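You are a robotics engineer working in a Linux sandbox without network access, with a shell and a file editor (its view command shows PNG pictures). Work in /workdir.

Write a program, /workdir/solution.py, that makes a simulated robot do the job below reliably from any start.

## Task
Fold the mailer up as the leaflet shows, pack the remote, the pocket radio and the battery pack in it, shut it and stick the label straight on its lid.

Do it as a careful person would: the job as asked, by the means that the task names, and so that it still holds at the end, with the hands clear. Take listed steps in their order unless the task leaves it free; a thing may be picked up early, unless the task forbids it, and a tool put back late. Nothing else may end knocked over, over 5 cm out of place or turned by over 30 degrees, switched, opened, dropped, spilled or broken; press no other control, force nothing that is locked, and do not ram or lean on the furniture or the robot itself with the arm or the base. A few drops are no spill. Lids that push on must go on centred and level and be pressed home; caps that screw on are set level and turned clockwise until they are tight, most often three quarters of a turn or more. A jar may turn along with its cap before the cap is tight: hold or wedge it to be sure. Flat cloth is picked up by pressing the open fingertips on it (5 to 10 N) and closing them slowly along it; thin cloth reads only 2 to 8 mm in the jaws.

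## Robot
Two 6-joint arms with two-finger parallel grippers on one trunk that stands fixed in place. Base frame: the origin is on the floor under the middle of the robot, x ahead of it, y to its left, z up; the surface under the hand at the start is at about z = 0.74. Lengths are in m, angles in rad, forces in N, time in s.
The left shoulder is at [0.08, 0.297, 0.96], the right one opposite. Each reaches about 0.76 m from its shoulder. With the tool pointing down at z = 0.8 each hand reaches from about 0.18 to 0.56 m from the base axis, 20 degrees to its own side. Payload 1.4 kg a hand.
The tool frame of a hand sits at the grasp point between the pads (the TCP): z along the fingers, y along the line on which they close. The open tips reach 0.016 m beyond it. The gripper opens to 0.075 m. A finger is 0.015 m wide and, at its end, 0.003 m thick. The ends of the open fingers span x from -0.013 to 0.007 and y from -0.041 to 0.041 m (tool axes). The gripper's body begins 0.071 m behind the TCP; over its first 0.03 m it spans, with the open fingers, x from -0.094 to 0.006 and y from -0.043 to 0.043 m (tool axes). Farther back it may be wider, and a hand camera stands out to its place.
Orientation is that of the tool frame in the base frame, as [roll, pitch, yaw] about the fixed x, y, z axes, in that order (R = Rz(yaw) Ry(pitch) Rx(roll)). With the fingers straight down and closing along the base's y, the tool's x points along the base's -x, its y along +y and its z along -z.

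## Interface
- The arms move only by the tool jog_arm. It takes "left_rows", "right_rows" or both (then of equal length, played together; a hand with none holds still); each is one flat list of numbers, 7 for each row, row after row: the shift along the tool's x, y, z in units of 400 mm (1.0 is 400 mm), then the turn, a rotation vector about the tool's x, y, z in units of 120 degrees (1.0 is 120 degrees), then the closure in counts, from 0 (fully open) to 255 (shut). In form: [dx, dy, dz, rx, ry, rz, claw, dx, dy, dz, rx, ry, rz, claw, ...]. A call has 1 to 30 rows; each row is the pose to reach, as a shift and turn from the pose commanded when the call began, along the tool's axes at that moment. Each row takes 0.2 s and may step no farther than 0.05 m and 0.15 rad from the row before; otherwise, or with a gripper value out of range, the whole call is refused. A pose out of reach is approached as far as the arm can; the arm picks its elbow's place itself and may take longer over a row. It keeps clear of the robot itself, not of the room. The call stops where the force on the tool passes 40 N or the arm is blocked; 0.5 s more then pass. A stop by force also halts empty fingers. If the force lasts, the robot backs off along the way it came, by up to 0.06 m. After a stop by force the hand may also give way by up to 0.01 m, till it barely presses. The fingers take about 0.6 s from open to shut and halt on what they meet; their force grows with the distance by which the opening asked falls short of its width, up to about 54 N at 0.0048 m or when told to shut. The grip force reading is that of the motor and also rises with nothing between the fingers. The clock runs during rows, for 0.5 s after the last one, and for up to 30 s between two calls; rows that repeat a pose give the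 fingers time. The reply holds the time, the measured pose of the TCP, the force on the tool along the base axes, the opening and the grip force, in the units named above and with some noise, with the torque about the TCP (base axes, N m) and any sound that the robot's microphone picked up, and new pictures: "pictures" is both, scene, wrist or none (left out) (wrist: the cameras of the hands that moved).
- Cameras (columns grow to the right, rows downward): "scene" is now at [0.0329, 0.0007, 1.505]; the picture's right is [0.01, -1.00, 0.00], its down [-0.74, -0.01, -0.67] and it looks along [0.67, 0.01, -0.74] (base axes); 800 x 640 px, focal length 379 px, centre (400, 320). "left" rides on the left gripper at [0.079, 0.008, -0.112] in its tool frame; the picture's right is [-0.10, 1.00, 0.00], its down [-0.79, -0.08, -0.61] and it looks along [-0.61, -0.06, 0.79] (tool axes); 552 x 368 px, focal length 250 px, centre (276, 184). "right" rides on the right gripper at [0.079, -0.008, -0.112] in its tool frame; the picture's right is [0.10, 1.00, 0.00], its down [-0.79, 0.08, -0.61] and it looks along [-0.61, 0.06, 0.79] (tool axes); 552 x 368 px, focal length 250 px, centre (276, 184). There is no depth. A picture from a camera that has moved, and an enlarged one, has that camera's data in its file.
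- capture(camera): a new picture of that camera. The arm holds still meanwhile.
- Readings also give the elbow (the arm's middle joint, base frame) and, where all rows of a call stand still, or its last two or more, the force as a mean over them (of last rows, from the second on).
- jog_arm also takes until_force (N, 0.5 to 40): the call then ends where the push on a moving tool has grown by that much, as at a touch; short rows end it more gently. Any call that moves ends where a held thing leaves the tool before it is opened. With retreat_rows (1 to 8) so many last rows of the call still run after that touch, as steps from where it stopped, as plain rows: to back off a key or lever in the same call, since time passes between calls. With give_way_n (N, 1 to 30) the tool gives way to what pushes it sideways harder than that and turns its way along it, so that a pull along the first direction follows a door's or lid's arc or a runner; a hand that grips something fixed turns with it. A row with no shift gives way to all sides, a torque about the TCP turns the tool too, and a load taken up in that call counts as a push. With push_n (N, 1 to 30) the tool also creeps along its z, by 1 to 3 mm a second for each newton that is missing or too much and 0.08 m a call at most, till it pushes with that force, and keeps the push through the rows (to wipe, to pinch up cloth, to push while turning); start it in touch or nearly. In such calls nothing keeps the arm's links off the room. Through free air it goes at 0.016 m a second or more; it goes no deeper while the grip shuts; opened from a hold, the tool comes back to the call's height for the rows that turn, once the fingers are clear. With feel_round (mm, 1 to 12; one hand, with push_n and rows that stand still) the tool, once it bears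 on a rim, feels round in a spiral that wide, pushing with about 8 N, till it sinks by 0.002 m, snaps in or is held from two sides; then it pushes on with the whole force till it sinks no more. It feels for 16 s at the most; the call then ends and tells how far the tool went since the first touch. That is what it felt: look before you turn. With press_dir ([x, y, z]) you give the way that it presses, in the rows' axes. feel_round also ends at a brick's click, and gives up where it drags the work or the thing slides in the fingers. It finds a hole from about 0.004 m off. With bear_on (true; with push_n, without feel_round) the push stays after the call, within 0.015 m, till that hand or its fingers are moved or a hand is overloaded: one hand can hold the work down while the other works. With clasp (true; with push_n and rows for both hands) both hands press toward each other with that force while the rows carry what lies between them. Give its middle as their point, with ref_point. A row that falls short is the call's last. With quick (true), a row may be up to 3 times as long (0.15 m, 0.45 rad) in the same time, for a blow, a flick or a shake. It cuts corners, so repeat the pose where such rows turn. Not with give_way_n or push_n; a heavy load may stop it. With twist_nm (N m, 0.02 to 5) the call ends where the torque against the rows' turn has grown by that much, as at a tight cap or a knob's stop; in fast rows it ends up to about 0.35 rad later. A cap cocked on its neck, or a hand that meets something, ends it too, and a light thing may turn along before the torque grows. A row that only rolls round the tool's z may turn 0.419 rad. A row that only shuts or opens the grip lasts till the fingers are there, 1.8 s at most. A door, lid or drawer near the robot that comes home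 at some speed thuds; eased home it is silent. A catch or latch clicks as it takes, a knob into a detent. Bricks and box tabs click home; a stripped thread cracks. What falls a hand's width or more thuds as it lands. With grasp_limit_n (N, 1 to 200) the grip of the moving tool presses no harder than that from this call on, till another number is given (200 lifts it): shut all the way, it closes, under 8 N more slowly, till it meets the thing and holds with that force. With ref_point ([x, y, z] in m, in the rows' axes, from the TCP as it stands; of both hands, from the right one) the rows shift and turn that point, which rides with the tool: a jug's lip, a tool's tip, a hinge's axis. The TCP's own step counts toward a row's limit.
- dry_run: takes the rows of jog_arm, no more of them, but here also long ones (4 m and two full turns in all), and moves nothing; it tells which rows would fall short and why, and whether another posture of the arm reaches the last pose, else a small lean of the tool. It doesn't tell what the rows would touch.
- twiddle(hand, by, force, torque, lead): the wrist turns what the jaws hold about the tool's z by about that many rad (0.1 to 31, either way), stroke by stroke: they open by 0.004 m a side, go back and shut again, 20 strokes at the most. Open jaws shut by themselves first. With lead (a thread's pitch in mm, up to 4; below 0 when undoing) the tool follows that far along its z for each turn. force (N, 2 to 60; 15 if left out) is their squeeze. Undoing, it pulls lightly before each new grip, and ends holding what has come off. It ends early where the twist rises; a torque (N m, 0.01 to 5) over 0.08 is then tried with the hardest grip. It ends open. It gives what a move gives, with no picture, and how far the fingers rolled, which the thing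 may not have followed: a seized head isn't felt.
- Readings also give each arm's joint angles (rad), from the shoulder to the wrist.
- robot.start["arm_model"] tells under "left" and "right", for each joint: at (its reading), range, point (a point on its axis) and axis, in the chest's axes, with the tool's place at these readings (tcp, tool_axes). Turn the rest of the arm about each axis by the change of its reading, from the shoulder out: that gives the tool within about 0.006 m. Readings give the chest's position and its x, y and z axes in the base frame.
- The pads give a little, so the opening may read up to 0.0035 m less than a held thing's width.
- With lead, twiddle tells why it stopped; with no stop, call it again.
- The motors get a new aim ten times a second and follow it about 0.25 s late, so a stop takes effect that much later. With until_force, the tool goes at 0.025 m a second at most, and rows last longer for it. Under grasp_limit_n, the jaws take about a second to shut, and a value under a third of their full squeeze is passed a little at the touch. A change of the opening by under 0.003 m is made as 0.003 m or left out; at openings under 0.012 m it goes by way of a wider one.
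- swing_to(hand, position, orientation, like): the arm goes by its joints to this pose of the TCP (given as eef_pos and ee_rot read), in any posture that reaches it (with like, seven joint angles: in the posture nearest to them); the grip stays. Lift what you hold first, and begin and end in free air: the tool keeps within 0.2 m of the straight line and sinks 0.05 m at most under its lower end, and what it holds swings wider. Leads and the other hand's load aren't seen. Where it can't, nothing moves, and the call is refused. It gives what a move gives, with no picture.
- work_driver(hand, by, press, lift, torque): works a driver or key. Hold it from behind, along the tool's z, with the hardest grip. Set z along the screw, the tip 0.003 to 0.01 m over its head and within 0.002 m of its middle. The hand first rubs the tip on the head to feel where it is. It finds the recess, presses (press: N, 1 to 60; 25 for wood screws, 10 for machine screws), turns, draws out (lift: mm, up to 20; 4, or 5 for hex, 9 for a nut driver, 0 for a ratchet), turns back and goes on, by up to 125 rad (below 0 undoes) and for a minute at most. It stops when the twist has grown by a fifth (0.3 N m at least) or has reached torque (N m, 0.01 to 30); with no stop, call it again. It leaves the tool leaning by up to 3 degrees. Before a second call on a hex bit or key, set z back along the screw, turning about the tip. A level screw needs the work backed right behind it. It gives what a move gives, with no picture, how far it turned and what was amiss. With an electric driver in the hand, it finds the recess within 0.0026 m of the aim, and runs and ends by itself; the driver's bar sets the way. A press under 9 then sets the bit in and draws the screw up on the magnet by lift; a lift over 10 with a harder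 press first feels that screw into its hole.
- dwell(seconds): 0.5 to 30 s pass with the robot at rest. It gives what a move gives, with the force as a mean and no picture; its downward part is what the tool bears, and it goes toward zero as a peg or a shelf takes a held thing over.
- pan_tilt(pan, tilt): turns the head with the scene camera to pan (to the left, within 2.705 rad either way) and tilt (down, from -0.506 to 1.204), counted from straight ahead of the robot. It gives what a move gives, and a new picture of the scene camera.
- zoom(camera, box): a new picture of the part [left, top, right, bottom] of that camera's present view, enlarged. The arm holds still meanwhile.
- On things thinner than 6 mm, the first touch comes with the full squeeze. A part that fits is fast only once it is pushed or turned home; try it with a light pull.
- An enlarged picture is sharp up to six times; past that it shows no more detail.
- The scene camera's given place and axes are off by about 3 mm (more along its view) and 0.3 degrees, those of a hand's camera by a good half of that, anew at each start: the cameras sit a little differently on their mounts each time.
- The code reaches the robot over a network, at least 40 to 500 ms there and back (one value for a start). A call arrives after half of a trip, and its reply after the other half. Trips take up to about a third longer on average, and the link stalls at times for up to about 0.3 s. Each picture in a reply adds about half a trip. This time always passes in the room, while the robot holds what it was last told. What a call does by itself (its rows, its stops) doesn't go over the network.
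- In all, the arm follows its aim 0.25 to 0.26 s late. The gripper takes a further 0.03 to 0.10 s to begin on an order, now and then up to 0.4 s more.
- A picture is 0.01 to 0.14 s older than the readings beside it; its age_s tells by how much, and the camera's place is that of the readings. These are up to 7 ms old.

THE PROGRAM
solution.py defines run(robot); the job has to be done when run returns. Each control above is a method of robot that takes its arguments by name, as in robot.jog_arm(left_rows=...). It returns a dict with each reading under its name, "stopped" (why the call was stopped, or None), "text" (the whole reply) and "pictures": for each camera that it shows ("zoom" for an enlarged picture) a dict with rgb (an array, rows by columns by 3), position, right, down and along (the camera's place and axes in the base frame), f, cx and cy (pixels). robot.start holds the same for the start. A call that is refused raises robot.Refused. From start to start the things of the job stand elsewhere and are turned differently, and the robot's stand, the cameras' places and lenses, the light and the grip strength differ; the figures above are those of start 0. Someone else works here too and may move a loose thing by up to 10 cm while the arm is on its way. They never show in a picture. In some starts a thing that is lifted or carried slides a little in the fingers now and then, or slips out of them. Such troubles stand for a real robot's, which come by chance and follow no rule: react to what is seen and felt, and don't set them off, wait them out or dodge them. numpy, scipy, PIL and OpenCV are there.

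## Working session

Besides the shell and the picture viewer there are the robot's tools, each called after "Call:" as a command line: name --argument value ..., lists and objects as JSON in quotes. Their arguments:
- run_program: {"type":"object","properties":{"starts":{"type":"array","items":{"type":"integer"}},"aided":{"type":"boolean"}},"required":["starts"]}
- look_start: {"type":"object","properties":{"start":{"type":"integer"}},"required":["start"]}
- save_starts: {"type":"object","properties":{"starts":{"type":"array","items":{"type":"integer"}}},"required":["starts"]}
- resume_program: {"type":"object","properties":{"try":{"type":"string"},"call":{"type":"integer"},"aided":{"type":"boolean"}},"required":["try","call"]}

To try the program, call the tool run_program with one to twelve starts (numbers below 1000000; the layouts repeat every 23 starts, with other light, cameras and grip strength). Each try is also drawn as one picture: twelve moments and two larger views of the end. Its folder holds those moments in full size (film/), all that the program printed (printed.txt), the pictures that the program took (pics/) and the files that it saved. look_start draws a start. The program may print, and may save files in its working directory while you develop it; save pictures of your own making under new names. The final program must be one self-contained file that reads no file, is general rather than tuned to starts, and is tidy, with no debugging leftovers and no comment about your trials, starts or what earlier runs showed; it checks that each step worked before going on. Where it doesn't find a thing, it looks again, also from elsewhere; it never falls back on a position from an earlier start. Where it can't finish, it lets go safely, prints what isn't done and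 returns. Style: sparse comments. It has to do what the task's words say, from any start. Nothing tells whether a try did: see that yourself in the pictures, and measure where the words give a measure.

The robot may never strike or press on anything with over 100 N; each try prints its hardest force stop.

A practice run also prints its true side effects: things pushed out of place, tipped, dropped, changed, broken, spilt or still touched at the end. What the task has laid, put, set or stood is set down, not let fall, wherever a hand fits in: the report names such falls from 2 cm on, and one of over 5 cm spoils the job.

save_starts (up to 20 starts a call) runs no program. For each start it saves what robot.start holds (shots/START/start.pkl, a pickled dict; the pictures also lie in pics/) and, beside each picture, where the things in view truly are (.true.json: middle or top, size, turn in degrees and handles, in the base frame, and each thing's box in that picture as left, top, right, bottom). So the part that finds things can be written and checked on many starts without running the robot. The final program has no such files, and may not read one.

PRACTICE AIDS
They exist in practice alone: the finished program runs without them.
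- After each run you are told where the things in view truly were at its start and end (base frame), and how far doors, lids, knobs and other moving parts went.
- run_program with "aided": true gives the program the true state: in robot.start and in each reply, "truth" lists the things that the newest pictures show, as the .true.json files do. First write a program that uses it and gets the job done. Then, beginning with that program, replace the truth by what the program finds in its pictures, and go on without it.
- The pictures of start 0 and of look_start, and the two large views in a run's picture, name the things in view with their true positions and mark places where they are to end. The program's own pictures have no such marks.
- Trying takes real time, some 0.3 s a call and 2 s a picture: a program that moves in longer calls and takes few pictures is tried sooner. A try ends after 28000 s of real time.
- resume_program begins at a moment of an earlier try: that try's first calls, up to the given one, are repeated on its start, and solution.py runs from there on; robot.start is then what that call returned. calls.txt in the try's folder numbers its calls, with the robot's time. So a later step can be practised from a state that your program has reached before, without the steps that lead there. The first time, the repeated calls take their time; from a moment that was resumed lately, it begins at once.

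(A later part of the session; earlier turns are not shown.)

```bash
cd /workdir && cat src/c_robot.py src/f_plan.py
```

```text
# ---------------------------------------------------------------- the robot
TABLE = 0.74
TIP = 0.016
OPEN, SHUT = 0, 255
STIFFNESS = vec(80, 80, 80, 15, 10, 10)
EASY = vec(0, 0.3, 1.5, 1.2, 1.57, 0)
LAG = vec(2.8, 6.0, 5.0, 2.6, 3.6, 3.8) / 1000


class Trouble(Exception):
    pass


def claw_for(gap):
    return float(np.clip(255 * (1 - gap / 0.075), 0, 255))


def gap_for(claw):
    return 0.075 * (1 - claw / SHUT)


def tool_at(tip, along, x_hint):
    """Tool pose with the shut fingertips at tip, the fingers along `along` and the camera toward x_hint."""
    z = unit(along)
    x = unit(x_hint - z * (z @ x_hint))
    return pose(np.array([x, np.cross(z, x), z]).T, tip - TIP * z)


def heading(azimuth, tilt):
    """Unit vector that leans from straight down by tilt toward azimuth (degrees)."""
    a, t = rad(azimuth), rad(tilt)
    return vec(np.sin(t) * np.cos(a), np.sin(t) * np.sin(a), -np.cos(t))


def shifted(T, d):
    return pose(T[:3, :3], T[:3, 3] + d)


def touching(T, normal):
    """Back a pose off a face, so that a corner of the shut fingertips is on it rather than their middle."""
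    return shifted(T, -normal * (abs(normal @ T[:3, :2]) @ vec(0.0065, 0.0025)))


def hand_hulls(gap):
    """Convex pieces of the gripper, in the tool frame."""
    def slabs(*cuts):
        return np.array([(x, y, z) for z, xs, ys in cuts for x in xs for y in ys]) / 1000
    h, out = 500 * gap, []
    for s in (-1, 1):
        cuts = [(15, (-6, 6.5), (s * h, s * (h + 2.5))), (-15, (-35, 7), (s * h, s * (h + 8))),
                (-58, (-78, 7), (s * (h + 3), s * (h + 27))), (-76, (-94, 7), (s * (h + 3), s * (h + 27)))]
        out += [slabs(*cuts[:2]), slabs(*cuts[1:])]
    return out + [slabs((-68, (-94, 7), (-45, 45)), (-98, (-94, 7), (-45, 45))),
                  slabs((-98, (-92, -15), (-29, 29)), (-160, (-73, -15), (-29, 29))),
                  slabs((-117, (-15, 75), (-12, 12)), (-127, (-15, 75), (-12, 12))),
                  slabs((-104, (72, 100), (-20, 20)), (-136, (72, 100), (-20, 20)))]


# Balls that cover an arm stretched ahead: link, x, z, radius (mm).
STRETCHED = vec(0, 0, np.pi / 2, 0, np.pi / 2, 0)
ARM_BALLS = np.array([(2, 80, 1224, 55), (2, 135, 1275, 40), (2, 190, 1284, 36), (2, 245, 1284, 36), (2, 295, 1284, 38),
                      (2, 338, 1277, 47), (3, 366, 1313, 35), (3, 399, 1345, 42), (4, 408, 1284, 36), (5, 445, 1284, 32)])


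FINGER_BALLS = [(x, y, z, r, room) for xs, y, z, r, room in (
    ((-3, 3.5), 1.5, 12, 3.5, -99), ((-13, 3), 2.5, 2, 4, -99), ((-26, -12, 2.5), 4, -12, 5, -3), ((-39, -20, 0), 7, -28, 7.5, 0),
    ((-55, -30, -4), 12, -47, 11, 4), ((-76, -42, -6), 15, -66, 13, 8)) for x in xs]
BODY_BALLS = ([(x, y, -83, 16, 8) for x in (-80, -55, -31, -7) for y in (-31, 31)] + [(-44, 0, -120, 30, 8)]
              + [(x, 0, -120, r, 8) for x, r in ((5, 13), (30, 12), (55, 12), (86, 22))])
# The clearance that each ball should have while the fingertips work.
ROOM = np.array([12] * len(ARM_BALLS) + [b[4] for b in BODY_BALLS + 2 * FINGER_BALLS]) / 1000


def hand_balls(gap):
    fingers = [(x, s * (500 * gap + y), z, r) for s in (-1, 1) for x, y, z, r, _ in FINGER_BALLS]
    return np.array([b[:4] for b in BODY_BALLS] + fingers) / 1000


def balls_at(T, points, radius):
    return np.c_[apply(T, points), np.broadcast_to(radius, len(points))]


def gap_to_balls(A, B):
    """For each ball of A, the gap to the nearest ball of B."""
    B = B.reshape(-1, 4)
    d = (A[..., :3] ** 2).sum(-1)[..., None] + (B[:, :3] ** 2).sum(1) - 2 * A[..., :3] @ B[:, :3].T
    return (np.sqrt(np.maximum(d, 0)) - B[:, 3]).min(-1) - A[..., 3]


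def gap_to_blocks(A, blocks):
    """For each ball, the gap to the nearest block; a block is (pose, half sizes)."""
    gap = np.full(A.shape[:-1], np.inf)
    for T, half in blocks:
        d = abs((A[..., :3] - T[:3, 3]) @ T[:3, :3]) - half
        gap = np.minimum(gap, np.sqrt((np.maximum(d, 0) ** 2).sum(-1)) + np.minimum(d.max(-1), 0))
    return gap - A[..., 3]


# The table and the robot's own stand.
FIXED = [(pose(p=middle), vec(1, 1, 1)) for middle in ((0.5, 0, TABLE - 1), (0.175 - 1, 0, 0.872 - 1))]


class Arm:
    """One arm, with a model of how its true pose differs from its readings."""

    def __init__(self, start, hand):
        self.hand, self.side = hand, 1 if hand == 'left' else -1
        self.chain = Chain(start, hand)
        self.error = np.zeros(12)
        self.q = self.chain.at
        self.order = read_pose(start, hand)
        self.lead = np.zeros(6)
        self.claw = claw_for(start[hand + '_finger_gap'])
        self.mount = inv(self.order) @ View(start['pictures'][hand]).T
        self.camera, self.sights, self.fingertips, self.table = self.mount, [], [], None
        self.load, self.trim, self.adrift = np.zeros((0, 4)), np.zeros(3), False
        self.read(start)
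        self.aim_q = self.q

    def read(self, reply):
        seed = np.array(reply[self.hand + '_joint angles'])[Chain.JOINTS]
        self.q = self.chain.solve(read_pose(reply, self.hand), seed, -0.1)[0]
        self.gap, self.force = reply[self.hand + '_finger_gap'], np.array(reply[self.hand + '_wrist_force'])

    def stand(self, e):
        return pose(rot(e[:3]), e[3:6] + self.chain.point[0] - rot(e[:3]) @ self.chain.point[0])

    def true(self, q, e=None):
        e = self.error if e is None else e
        return self.stand(e) @ self.chain.frames(q + e[6:12])[0]

    def joints_for(self, T, seed=EASY, margin=0.02):
        off = self.error[6:12]
        q, miss = self.chain.solve(inv(self.stand(self.error)) @ T, seed + off, margin, off)
        return q - off, miss

    def posture(self, T):
        """Joint angles for one pose, sought from several sides."""
        seeds = np.array([EASY, self.aim_q] + [EASY + vec(a, 0.4, 0, -0.8, 0, b) for a in (-0.7, 0.7) for b in (-1.4, 1.4)])
        q, miss = self.joints_for(np.array([T] * len(seeds)), seeds)
        best = np.maximum(miss, 0.001).argmin()
        return self.checked(q[best], miss[best])

    def checked(self, q, miss):
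        if miss > 0.008:
            raise Trouble(f'a pose is out of the {self.hand} arm\'s reach')
        return q

    def jacobian(self, q, point):
        _, points, axes = self.chain.frames(q + self.error[6:])
        return np.cross(axes, point - points).T

    def pressing(self, T, force, point=None):
        """The aim with which the soft joints hold the tool at T while it exerts this force."""
        q = self.joints_for(T, self.aim_q)[0]
        give = self.jacobian(q, apply(T, [0, 0, TIP]) if point is None else point).T @ force / STIFFNESS
        # An aim too far from the hand would count as a blocked arm.
        give /= max(1, *np.divide(apart(self.true(q), self.true(q + give)), (0.105, 0.32)))
        return self.true(np.clip(q + give, self.chain.range[:, 0] + 0.025, self.chain.range[:, 1] - 0.025))

    def trimmed(self, T, force):
        """The same, with as much of the trim as is in reach."""
        aims = np.array([shifted(self.pressing(T, force), share * self.trim) for share in (1, 0.7, 0.4, 0)])
        q, miss = self.joints_for(aims, self.aim_q)
        return aims[np.argmax((miss < 0.001) & (q[:, 2] > 0.3) | [False, False, False, True])]

    def balls(self, q, gap):
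        """Middles and radii of balls that cover the arm and hand."""
        home, hand = self.chain.links(STRETCHED), np.vstack([hand_balls(gap), self.load])
        P = np.vstack([[apply(inv(home[k]), vec(x, 300 * self.side, z) / 1000) for k, x, z, _ in ARM_BALLS], apply(self.chain.tool, hand[:, :3])])
        T = (self.stand(self.error) @ self.chain.links(q + self.error[6:]))[..., np.r_[ARM_BALLS[:, 0], [5] * len(hand)], :3, :]
        out = np.empty(T.shape[:-2] + (4,))
        out[..., :3], out[..., 3] = np.einsum('...ij,...j', T, np.c_[P, np.ones(len(P))]), np.r_[ARM_BALLS[:, 3] / 1000, hand[:, 3]]
        return out

    def slack(self, q):
        """How far the nearest joint is from its limit; a nearly straight elbow counts as a limit."""
        return np.minimum(q - self.chain.range[:, 0] - [0, 0, 0.35, 0, 0, 0], self.chain.range[:, 1] - q).min(-1)

    @property
    def now(self):
        return self.true(self.q)

    @property
    def aim(self):
        return self.true(self.aim_q)

    @property
    def tip(self):
        return apply(self.now, [0, 0, TIP])

    def calibrate(self):
        """Fit the error model, and the camera's place on the hand, to the camera poses seen so far."""
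        spread = np.r_[[0.015] * 3, [0.015] * 3, 0.008, 0.008, 0.008, 0.08, 0.008, 0.08]

        def misfit(x):
            camera = self.mount @ pose(rot(x[12:15]), x[15:])
            out = [x[:12] / spread, x[12:15] / 0.003, x[15:] / 0.002]
            for point, ray in self.fingertips:
                seen = apply(inv(camera), point)
                out.append((seen[:2] / seen[2] - ray) / 0.002)
            for q, T, W in self.sights:
                D = inv(T) @ self.true(q, x) @ camera
                out.append(W @ np.r_[rotvec(D[:3, :3]), D[:3, 3]])
            return np.concatenate(out)
        fit = least_squares(misfit, np.r_[self.error, np.zeros(6)], loss='soft_l1', f_scale=2.0)
        self.error = fit.x[:12]
        self.camera = self.mount @ pose(rot(fit.x[12:15]), fit.x[15:])
        return fit.fun[18 + 2 * len(self.fingertips):].reshape(-1, 6)


class Robot:
    def __init__(self, robot):
        self.robot, self.calls = robot, 0
        self.left, self.right = (Arm(robot.start, h) for h in HANDS)
        self.arms = (self.left, self.right)
        self.head_fix, self.table = np.eye(4), None
        self.head = View(robot.start['pictures']['scene'])
        self.clicks, self.moved, self.aims = 0, (), {}

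    def call(self, name, **args):
        self.calls += 1
        self.reply = getattr(self.robot, name)(**args)
        self.odd(name)
        self.clicks += sum(line.count('click') for line in self.reply['text'].split('\n') if line.startswith('heard'))
        if 'left_eef_pos' in self.reply:
            for arm in self.arms:
                arm.read(self.reply)
        return self.reply

    def odd(self, name):
        lines = [l for l in self.reply['text'].split('\n') if l and not l.startswith(('clock', 'left_', 'right_', 'chest', 'head pan', 'left joints', 'right joints', 'stops so far', 'taken', 'hardest press')) and 'cx and cy' not in l]
        if lines:
            print('  !', self.calls, name, lines)

    def swing(self, arm, q):
        """Command a posture outright, after rows have fallen short and left the commanded pose unknown."""
        P = arm.chain.frames(q)[0]
        try:
            self.call('swing_to', hand=arm.hand, position=P[:3, 3].tolist(), orientation=Rotation.from_matrix(P[:3, :3]).as_euler('xyz').tolist(),
                      like=np.insert(q, 2, 0).tolist())
            arm.aim_q, arm.order, arm.lead, arm.adrift = q, P, np.zeros(6), False
        except self.robot.Refused:
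            arm.adrift = True

    def turn_head(self, target):
        d = target - self.head.T[:3, 3]
        tilt = min(1.2, np.arctan2(-d[2], np.hypot(d[0], d[1])))
        self.head = View(self.call('pan_tilt', pan=float(np.arctan2(d[1], d[0])), tilt=float(tilt))['pictures']['scene'])
        return self.head

    def overview(self, points=None, margin=0.1):
        """A picture of the head camera, enlarged round the given points."""
        if points is None:
            view = View(self.call('capture', camera='scene')['pictures']['scene'])
        else:
            uv = self.head.project(points, self.head_fix @ self.head.T)
            middle, size = (uv.max(0) + uv.min(0)) / 2, np.ptp(uv, axis=0) * (1 + 2 * margin)
            half = np.clip(max(size[0] / 10, size[1] / 8), 13.4, 79) * vec(5, 4)
            middle = np.clip(middle, half, vec(self.head.w, self.head.h) - half)
            view = View(self.call('zoom', camera='scene', box=[int(round(b)) for b in np.r_[middle - half, middle + half]])['pictures']['zoom'])
        view.T, view.table = self.head_fix @ self.head.T, self.table
        return view

    def hand_view(self, arm, reply=None):
        reply = reply or self.call('capture', camera=arm.hand)
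        view = View(reply['pictures'][arm.hand], arm.now @ arm.camera)
        view.table = arm.table
        return view

    def play(self, plans, pictures='none', heed_slips=False, **options):
        """Run rows given per arm as lists of (joint angles, claw)."""
        count, self.moved = max(len(p) for p in plans.values()), tuple(a.hand for a in plans)
        size = -(-count // -(-count // 30))
        for first in range(0, count, size):
            args = {}
            for arm, plan in plans.items():
                rows, origin = [], inv(arm.order)
                for i in range(first, min(count, first + size)):
                    q, arm.claw = plan[min(i, len(plan) - 1)]
                    arm.lead = np.clip(arm.lead + (q - arm.aim_q) / 0.004, -1, 1)
                    arm.aim_q, arm.order = q, arm.chain.frames(q + LAG * arm.lead)[0]
                    D = origin @ arm.order
                    rows += [*(D[:3, 3] / 0.4), *(rotvec(D[:3, :3]) / rad(120)), arm.claw]
                args[arm.hand + '_rows'] = [float(r) for r in rows]
            reply = self.call('jog_arm', pictures=pictures if first + size >= count else 'none', **args, **options)
            if reply['stopped']:
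                aims = {a: [(a.aim_q, a.claw)] for a in self.arms}
                for arm in self.arms:
                    arm.aim_q, arm.order, arm.lead, arm.adrift = arm.q, arm.chain.frames(arm.q)[0], np.zeros(6), False
                if 'held thing left' not in reply['stopped']:
                    self.aims = {a.hand: aim for a, aim in aims.items() if a not in plans}
                    raise Trouble('a hand met something')
                if heed_slips:
                    return reply
                row = first + int(reply['stopped'].split()[3])
                rest = {a: p[min(row, len(p) - 1):] for a, p in plans.items()}
                self.glide({**aims, **{a: p[:1] for a, p in rest.items()}})
                return self.play(rest, pictures, **options)
            short = [a for a in plans if a.hand + ' hand out of reach' in reply['text']]
            for arm in short:
                self.swing(arm, arm.q)
            if short:
                break
        return reply

    def move(self, ways, speed=0.15, rest=0, **options):
        """Move along straight pieces. ways: per arm a list of poses, or of (pose, claw); the lists run in step."""
        ways = {a: [w if isinstance(w, tuple) else (w, None) for w in (way if isinstance(way, list) else [way])]
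                for a, way in ways.items()}
        plans = {a: [(a.aim_q, a.claw)] for a in ways}
        for k in range(max(len(w) for w in ways.values())):
            legs, n = {}, 1
            for arm, way in ways.items():
                q, claw = plans[arm][-1]
                here = arm.true(q)
                goal, new = way[k] if k < len(way) else (here, None)
                d, a = apart(here, goal)
                n = max(n, int(np.ceil(max(d / (0.2 * speed), a / min(0.11, 1.3 * speed)) - 1e-6)))
                legs[arm] = here, goal, claw, claw if new is None else new
            for arm, (here, goal, claw, new) in legs.items():
                for i in range(1, n + 1):
                    q = arm.checked(*arm.joints_for(blend(here, goal, i / n), plans[arm][-1][0]))
                    plans[arm].append((q, claw + (new - claw) * i / n))
        return self.play({a: p[1:] + [p[-1]] * rest for a, p in plans.items()}, **options)

    def glide(self, routes, **options):
        """Move by the joints. routes: per arm a list of (posture, claw)."""
        plans = {}
        for arm, route in routes.items():
            plan = [(arm.aim_q, arm.claw)]
            for goal, claw in route:
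                n = max(1, int(abs(claw - plan[-1][1]) / 80))
                while True:
                    Q = np.linspace(plan[-1][0], goal, n + 1)
                    T = arm.true(Q)
                    worst = max(max(np.divide(apart(A, B), (0.04, 0.12))) for A, B in zip(T, T[1:]))
                    if worst <= 1:
                        break
                    n = max(n + 1, int(n * worst))
                plan += list(zip(Q, np.linspace(plan[-1][1], claw, n + 1)))[1:]
            plans[arm] = plan[1:]
        return self.play(plans, **options)

    def travel(self, goals, **options):
        """Move by the joints, through free air."""
        routes = {}
        for arm, goal in goals.items():
            goal, claw = goal if isinstance(goal, tuple) else (goal, arm.claw)
            routes[arm] = [(arm.posture(goal), claw)]
        return self.glide(routes, **options)

    def wait(self, seconds):
        self.call('dwell', seconds=seconds)

    def grip(self, claws, **options):
        return self.play({a: [(a.aim_q, c)] for a, c in claws.items()}, **options)

    def steer(self, goals, gain=0.8, others=None, **options):
        """Move hands to their (pose, force); what the fingertips then lack is added to their next aims. The gain may be a matrix."""
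        self.move({**{a: a.trimmed(T, force) for a, (T, force) in goals.items()}, **(others or {})}, **options)
        for arm, (T, _) in goals.items():
            arm.trim = np.clip(arm.trim + np.dot(gain, apply(T, [0, 0, TIP]) - arm.tip), -0.025, 0.025)

    def settle(self, goals, within=0.001, tries=3):
        """Trim the aim until the hands are at their goals."""
        for _ in range(tries):
            ways = {}
            for arm, goal in goals.items():
                e = apply(goal, [0, 0, TIP]) - arm.tip
                if np.linalg.norm(e) > within:
                    ways[arm] = shifted(arm.aim, 0.7 * e * min(1, 0.01 / np.linalg.norm(e)))
            if not ways:
                return
            self.move(ways)


# ---------------------------------------------------------------- finding room for the hands
def other(job, arm):
    return job.right if arm is job.left else job.left


def blocks(job, angles=None, skip=()):
    return FIXED + [block for name, block in job.things.items() if name not in skip] + panel_blocks(job.B, {**job.angles, **(angles or {})}, skip)


def choose(job, arm, stroke, ranges, states=None, gap=0.0, avoid=None, name='', skip=(), least=-0.03):
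    """The arguments of `stroke`, out of all in `ranges`, whose poses are in reach and have most room.

    The first value of each range is the one liked best. `states` gives the panels' angles at each pose."""
    index = np.array(list(np.ndindex(*map(len, ranges))))
    options = [[r[i] for r, i in zip(ranges, row)] for row in index]
    q, miss = arm.joints_for(np.array([stroke(*o) for o in options]))
    slack = arm.slack(q).min(1)
    ok = np.flatnonzero((miss.max(1) < 0.001) & (slack > 0.03))
    if not len(ok):
        raise Trouble(f'the {arm.hand} arm cannot reach {name}')
    balls = arm.balls(q[ok], gap)
    room = np.min([(gap_to_blocks(balls[:, k], blocks(job, state, skip)) - ROOM).min(1)
                   for k, state in enumerate(states or [None] * q.shape[1])], 0)
    if avoid is not None:
        room = np.minimum(room, [gap_to_balls(b, avoid).min() - 0.012 for b in balls])
    score = np.minimum(room, 0) * 3 + np.minimum(room, 0.012) + 0.02 * np.minimum(slack[ok], 0.3) - 0.0007 * index[ok].sum(1)
    best = score.argmax()
    explain(job, name, arm, options[ok[best]], room[best], slack[ok[best]], balls[best], states, skip, avoid)
    if room[best] < least:
        raise Trouble(f'the {arm.hand} hand has no room at {name}')
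    return options[ok[best]], balls[best]


def go(job, arm, T, claw=None, **options):
    """Take a hand to a pose by a way that is clear of everything."""
    goal = arm.posture(T)
    claw = arm.claw if claw is None else claw
    near, beside = blocks(job), other(job, arm)
    beside = beside.balls(beside.q, beside.gap)
    gaps = [gap_for(arm.claw), gap_for(claw)]

    def clearance(balls):
        return np.minimum(gap_to_blocks(balls, near), gap_to_balls(balls, beside))
    ends = np.array([arm.aim_q, goal])
    at_ends = [arm.balls(q, g) for q, g in zip(ends, gaps)]
    at_ends = [(b[:, :3], clearance(b)) for b in at_ends]

    def judge(vias):
        route = np.concatenate([np.broadcast_to(ends[0], (len(vias), 1, 6)), vias, np.broadcast_to(goal, (len(vias), 1, 6))], 1)
        Q = np.concatenate([np.linspace(route[:, k], route[:, k + 1], n, axis=1)[:, 1:] for k, n in enumerate((8, 17, 8))], 1)
        lack = 0
        for part, gap in [(slice(0, 16), gaps[0]), (slice(7, None), gaps[1])] if gaps[0] != gaps[1] else [(slice(None), gaps[0])]:
            balls = arm.balls(Q[:, part], gap)
            P = balls[..., :3]
            wanted = np.minimum(0.022, np.minimum(*[c - 0.002 + 0.15 * np.linalg.norm(P - p, axis=-1) for p, c in at_ends]))
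            stride = np.linalg.norm(np.gradient(P, axis=1), axis=-1)
            lack = np.maximum(lack, (wanted + np.maximum(stride / 2 - 0.012, 0) - clearance(balls)).max((1, 2)))
        return lack, abs(np.diff(route, axis=1)).max(2).sum(1)
    raised = [arm.joints_for(np.array([shifted(arm.true(q), h * UP) for q in ends]), ends, 0.1)[0] for h in (0.03, 0.06, 0.1, 0.16)]
    vias = np.array([np.linspace(*ends, 6)[[1, 4]]] + raised + [[a[0], b[1]] for a in raised for b in raised])
    dice = np.random.default_rng(0)
    for spread in (0.3, 0.2, 0.3, 0.12, 0.2, 0.08, 0.05, 0):
        lack, length = judge(vias)
        order = np.argsort(lack + 0.002 * length)
        if lack[order[0]] < 0.002 or not spread:
            break
        best = vias[order[:4]]
        vias = np.concatenate([best, np.repeat(best, 20, 0) + dice.normal(0, spread, (80, 2, 6)) * [0.6, 0.6, 0.8, 1, 1, 1]])
        vias = np.clip(vias, arm.chain.range[:, 0] + 0.05, arm.chain.range[:, 1] - 0.05)
    if lack[order[0]] > 0.003:
        print('  go', arm.hand, 'lack %.0f' % (lack[order[0]] * 1e3), 'ends', [round(c.min() * 1e3) for _, c in at_ends])
    if lack[order[0]] > 0.02:
        raise Trouble(f'the {arm.hand} hand found no clear way')
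    a, b = vias[order[0]]
    arm.trim = np.zeros(3)
    reply = job.bot.glide({arm: [(a, arm.claw), ((a + b) / 2, claw), (b, claw), (goal, claw)]}, **options)
    if arm.adrift:
        job.bot.swing(arm, goal)
    if apart(arm.now, T)[0] > 0.025:
        raise Trouble(f'the {arm.hand} hand did not arrive')
    return reply


def go_laden(job, arm, T, load, **options):
    """The same with a thing in the fingers, given as balls in the tool frame."""
    arm.load = load
    try:
        return go(job, arm, T, **options)
    finally:
        arm.load = load[:0]


def go_both(job, goals):
    """Take the hands to their (pose, claw), the one first whose goal is free."""
    def room(arm):
        T, claw = goals[arm]
        beside = other(job, arm)
        return gap_to_balls(arm.balls(arm.posture(T), gap_for(claw)), beside.balls(beside.q, beside.gap)).min()
    order = sorted(goals, key=room, reverse=True)
    if room(order[0]) < 0.01:
        go(job, other(job, order[0]), rest_pose(other(job, order[0])))
    for arm in order:
        go(job, arm, *goals[arm])
```

```bash
cd /workdir && cat src/h_shut.py src/j_label.py
```

```text
# ---------------------------------------------------------------- the lid
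def twist(job, arm, panel, point, directions, most):
    """Take a panel by its faces and turn it about its crease, as far as the wrist allows."""
    bot, holder = job.bot, other(job, arm)
    first, lid = job.angles.get(panel, 0), job.angles.get('lid', 0)

    def state(angle):
        return {panel: angle, 'lid': np.interp(angle, (first, first + 40), (lid, 0))}

    def held(angle, direction, flip, back=0):
        return by_faces(job, panel, state(angle), point, direction, flip, back)
    arc, beside = np.linspace(first, 0.88 * most - 10, 7), holder.balls(holder.q, holder.gap)
    option, _ = choose(job, arm, lambda *o: [held(first, *o, 0.045)] + [held(a, *o) for a in arc], (directions, (1, -1)),
                       [{panel: a} for a in (first, *arc)], 0.003, beside, 'a fold of the lid', [panel])
    last = arc[-1]
    while last < most:
        q = arm.joints_for(held(last + 2, *option), margin=-0.3)[0]
        balls = arm.balls(q, 0)
        if arm.slack(q) < 0.06 or min(gap_to_balls(balls, beside).min(), gap_to_blocks(balls, blocks(job, skip=[panel])).min()) < 0.002:
            break
        last += 2
    go(job, arm, held(first, *option, 0.045), claw_for(0.05))
    bot.move({arm: held(first, *option)})
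    bot.grip({arm: SHUT}, grasp_limit_n=200)
    say(job, arm, f'{panel} held {arm.gap}')
    bot.move({arm: [held(a, *option) for a in np.linspace(first, last, 10)[1:]]}, speed=0.12)
    say(job, arm, f'{panel} {last}')
    bot.wait(4)
    job.angles.update(state(0.57 * last))
    bot.move({arm: [held(a, *option) for a in np.linspace(last, 0.58 * last, 5)[1:]]})
    bot.grip({arm: claw_for(0.025)})
    bot.move({arm: held(0.58 * last, *option, 0.05)})


def pinch_wing(job, arm):
    """With one finger behind the lid, the hand pushes its wing over and squeezes it, so that it stays turned in."""
    bot, holder = job.bot, other(job, arm)
    wing = 'wing' + side_of(job, arm)[1]

    def pinch(angle, tilt, roll, out=0, gap=None):
        gap = gap or (40 * sin(angle) + 8) / 1000
        return inward(job, arm, (92 + 40 * cos(angle) + out, 70 - 500 * gap, 140), 180, tilt, roll), claw_for(gap)
    first = job.angles[wing] - 8
    option, _ = choose(job, arm, lambda *o: [pinch(first, *o, 22)[0], pinch(160, *o)[0]], ((55, 62, 48, 40), (0, 180)), [{}, {}], 0.03, holder.balls(holder.q, 0),
                       'a wing', [wing])
    go(job, arm, *pinch(first, *option, 22))
    for part in ((first, 75, 90), (110, 130), (145, 160)):
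        bot.move({arm: [pinch(a, *option) for a in part]}, speed=0.08, rest=2)
        say(job, arm, f'pinch {part[-1]} {arm.gap}')
    bot.wait(5)
    bot.move({arm: [pinch(145, *option, 0, 0.04), pinch(125, *option, 0, 0.075)]}, speed=0.05, rest=2)
    bot.move({arm: pinch(65, *option, 22, 0.075)}, speed=0.12)
    job.look(**{wing: 90})


def fold_wing(job, arm):
    s, letter = side_of(job, arm)
    if job.angles['wing' + letter] < 50:
        twist(job, arm, 'wing' + letter, (s * 120, 203), [-90 - s * tilt for tilt in (70, 62, 55)], 130)
    pinch_wing(job, arm)


def fold_flap(job, arm):
    twist(job, arm, 'flap', (30, 282), (-135, -120, -150), 100)


def fingertip_on(job, arm, panel, y, lean, side, roll, **angles):
    """Shut fingertips on the middle line of a panel's outer face; the hand leans to its own side and toward the front."""
    T = inward(job, arm, job.on(panel, 0, y, 0, **angles), 180, side, roll)
    return touching(hinge(apply(T, [0, 0, TIP]), job.way(1, 0, 0), rad(lean)) @ T, job.normal(panel, **angles))


def shut_lid(job):
    """The left hand leads the lid down by its flap and tucks the flap in behind the front wall, while the right bears on the lid's hinge."""
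    bot, left, right = job.bot, job.left, job.right
    first = job.angles['lid'], job.angles['flap']
    lead = np.linspace(first, (max(45, first[0] + 2), 64), 5)
    tuck = [(max(lid, lead[-1, 0]), flap) for lid, flap in ((48, 78), (50, 92), (52, 104), (54, 113), (56, 114), (62, 113), (68, 112), (73, 108))]
    trimming = 0.8 * job.B[:3, 1:3] @ job.B[:3, 1:3].T

    def pusher(lid, flap, more, *turn):
        return fingertip_on(job, left, 'flap', 293, np.interp(lid + flap, (50, 120, 180), (0, 10, 45)) + more, *turn, lid=lid, flap=flap)

    def presser(lid, more, *turn):
        return fingertip_on(job, left, 'lid', 225, 25 + more, *turn, lid=lid)

    def brace(lid, *turn):
        return fingertip_on(job, right, 'lid', 151, *turn, lid=lid)

    def on_flap(lid, flap):
        return pusher(lid, flap, *lefts), np.interp(flap, (45, 64, 92, 114), (1, 2.5, 7, 9)) * job.normal('flap', lid=lid, flap=flap)

    def bearing(lid, force):
        return right.pressing(brace(lid, *rights), force * job.normal('lid', lid=lid + 8))
    arc = [lead[-1], *tuck[1::2]]
    states = [{'lid': lid, 'flap': flap} for lid, flap in arc]
    lefts, swept = choose(job, left, lambda *o: [pusher(*p, *o) for p in (first, *arc)] + [presser(90, *o)], ((0, 8, -8), (30, 38, 20, 46), (0, 180)),
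                          [{}, *states, {'lid': 90, 'flap': 90}], name='the tuck flap')
    rights, _ = choose(job, right, lambda *o: [shifted(brace(lid, *o), h * UP) for lid, h in ((45, 0.03), (45, 0), (90, 0))],
                       ((10, 20, 0, -10), (30, 38, 20, 46), (0, -45, 180)), [{'lid': lid} for lid in (45, 45, 90)], 0, swept[1:], 'the lid')
    go(job, left, shifted(pusher(*first, *lefts), -0.02 * job.normal('flap')), SHUT)
    for lid, flap in lead:
        bot.steer({left: on_flap(lid, flap)}, trimming, speed=0.08)
        say(job, left, f'lead {lid:.0f} {flap:.0f} trim {_f(left.trim * 1e3)}')
    job.angles.update(states[0])
    go(job, right, shifted(brace(lid, *rights), 0.02 * UP), SHUT)
    bot.move({right: [brace(lid, *rights), bearing(lid, 2)]}, speed=0.08)
    for lid, flap in tuck:
        bot.steer({left: on_flap(lid, flap)}, trimming, {right: bearing(lid, np.interp(flap, (70, 92, 106), (3, 8, 15)))}, speed=0.06)
        say(job, left, f'tuck {lid:.0f} {flap} trim {_f(left.trim * 1e3)}')
        say(job, right, '    ')
    bot.move({left: [pusher(73, 99, *lefts), shifted(pusher(73, 99, *lefts), job.way(0, -0.025, 0.028))], right: bearing(74, 14)}, speed=0.06)
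    job.angles.update(lid=72, flap=98)
    go(job, left, presser(60, *lefts))
    say(job, left, 'over')
    bot.move({left: [presser(80, *lefts), left.pressing(presser(90, *lefts), -8 * UP)], right: [bearing(80, 10), brace(85, *rights)]}, speed=0.06)
    bot.move({right: shifted(brace(85, *rights), 0.05 * UP)})
    bot.wait(5)
    say(job, left, 'home')
    bot.move({left: [presser(lid, *lefts) for lid in (90, 75, 55)]}, speed=0.1)
    job.angles.update(lid=58, flap=45)
    job.free_view()
    job.look(failed={'lid': 56, 'flap': 45}, lid=90, flap=90)


# ---------------------------------------------------------------- the label
LABEL = vec(0.076, 0.114)
NIP = 0.012
# How much deeper the label gets into the fingers as they shut on it.
CREEP = 0.009
LID_TOP = 0.0675


def tab_pose(F, turn, flip, pitch, back=0):
    """The pose that holds the free end of a label lying at F, bent up by `pitch`; the fingers lie at `turn` to its length."""
    along = vec(-sin(turn), cos(turn), 0)
    tip = pose(rot([-rad(pitch), 0, 0]), (0.024 * np.clip(turn / 60, -1, 1), NIP - LABEL[1] / 2, 0))
    return F @ tip @ tool_at(-back * along, along, flip * np.cross(UP, along))


def scoop(job, F, grip, pitch):
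    """Rows that bring the lower finger under the label's free end, lift that end and shut on it."""
    below = NIP * sin(pitch) / cos(pitch) + 0.005
    gap = (below + 0.008) / cos(pitch)
    return [(shifted(by_finger(job, tab_pose(F, *grip, pitch, back), g, (0, 0, -1)), z * UP - short * F[:3, 1]), claw_for(g))
            for back, short, z, g in ((0.04, 0.008, -below, gap), (0, 0.022, -below, gap), (0, 0, -below, gap), (0, 0, 0.002, gap), (0, 0, 0.002, 0))]


def label_goal(job):
    return job.B @ pose(p=(0.02, 0.003, LID_TOP))


def lowered(job, grip, pitch, slope, above=0):
    """The held label's far end is over its place while the label slopes down to it."""
    free = LABEL[1] - NIP
    return tab_pose(label_goal(job) @ pose(p=(0, CREEP + free * (1 - cos(slope)), free * sin(slope) + above)), *grip, pitch)


def label_grip(job, F):
    def stroke(turn, flip, taking, laying):
        return ([T for T, _ in scoop(job, F, (turn, flip), taking)[:3:2]] + [lowered(job, (turn, flip), laying, *s) for s in ((laying + 14, 0.04), (2, 0.01))]
                + [shifted(lowered(job, (turn, flip), laying, 2, 0.01), job.way(0, -0.038, 0))])
    (turn, flip, taking, laying), _ = choose(job, job.right, stroke, ((0, 15, -15, 30, -30, 45), (-1, 1), (40, 30, 50, 58), (25, 32, 40, 48, 56)),
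                                             [{'lid': 90, 'flap': 90}] * 5, 0.02, name='the label', skip=['lid', 'flap'], least=-0.008)
    return (turn, flip), taking, laying


def take_label(job, F, grip, pitch):
    bot, arm = job.bot, job.right
    rows = scoop(job, F, grip, pitch)
    view = bot.hand_view(arm, go(job, arm, *rows[0], pictures='wrist'))
    seen = job.spot(view, 'label', F[:3, 3])
    audit_thing(job, view, 'label', seen)
    if seen is not None and np.linalg.norm(seen[:3, 3] - F[:3, 3]) > 0.02:
        raise Trouble('the label has moved')
    bot.move({arm: rows[1:3]}, speed=0.06)
    bot.settle({arm: rows[2][0]}, 0.0015)
    bot.move({arm: rows[3]}, speed=0.03)
    bot.move({arm: rows[4]}, speed=0.015, rest=3, grasp_limit_n=200)
    lab(job, 'shut', F)
    free = LABEL[1] - NIP
    bot.move({arm: [tab_pose(F @ pose(p=(0, free * (1 - cos(a)), free * sin(a) + h)), *grip, pitch) for a, h in ((15, 0), (30, 0), (pitch + 10, 0), (pitch + 10, 0.03))]}, speed=0.06)
    lab(job, 'peeled', F)


def lay_label(job, grip, pitch):
    bot, left, right = job.bot, job.left, job.right
    hanging = pitch + 14
    label = balls_at(inv(tab_pose(np.eye(4), *grip, 0)), [(x, y, 0) for x in (-0.025, 0.025) for y in (-0.015, 0.015, 0.045)], 0.016)
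    go_laden(job, right, lowered(job, grip, pitch, hanging, 0.04), label)
    bot.move({right: lowered(job, grip, pitch, hanging, 0.012)}, speed=0.1)
    lab(job, 'hover')
    bot.move({right: [lowered(job, grip, pitch, slope) for slope in (hanging, 0.6 * hanging, 10, 2)]}, speed=0.04)
    swept = right.balls(np.array([right.q, right.posture(shifted(right.now, job.way(0, -0.038, 0.004)))]), 0.02)
    hold_down(job, left, (-20,), (25, 35), (180, 165, 195), swept, [{}], z=LID_TOP * 1000, force=10)
    bot.move({right: (by_finger(job, lowered(job, grip, pitch, 3), 0.014, (0, 0, -1)), claw_for(0.014))}, speed=0.03, rest=3)
    bot.move({right: [shifted(right.aim, job.way(0, -out, 0.1 * out)) for out in (0.008, 0.038)]}, speed=0.04)
    lab(job, 'out')
    let_go(job, left)


def press_label(job):
    """Dab the label down, along its middle and then along its edges."""
    arm = job.right

    def tip(y, z, force=0):
        return arm.pressing(inward(job, arm, (20, y, LID_TOP * 1000 + z), 90, 12, 0), -force * UP)
    job.free_view()
    for gap, ys in ((0, range(13, -53, -13)), (0, (26, 39, 52)), (0.052, range(52, -53, -26))):
        go(job, arm, tip(ys[0], 15), claw_for(gap))
        job.bot.move({arm: [row for y in ys for row in (tip(y, 8), tip(y, 0), tip(y, 0, 7), tip(y, 0, 7.1), tip(y, 0), tip(y, 10))]}, speed=0.1)
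        lab(job, 'dabbed')
    job.free_view()


def stick_label(job):
    job.free_view()
    F = job.search('label')
    grip, taking, laying = label_grip(job, F)
    take_label(job, F, grip, taking)
    lay_label(job, grip, laying)
    press_label(job)
    job.look()
    view = job.bot.overview(corners(job.B, job.angles), 0.3)
    seen = job.spot(view, 'label', job.B[:3, 3], TABLE + LID_TOP)
    audit_thing(job, view, 'label', seen)
    if seen is None or apart(seen, label_goal(job))[0] > 0.04:
        raise Trouble('the label is not on the lid')
```

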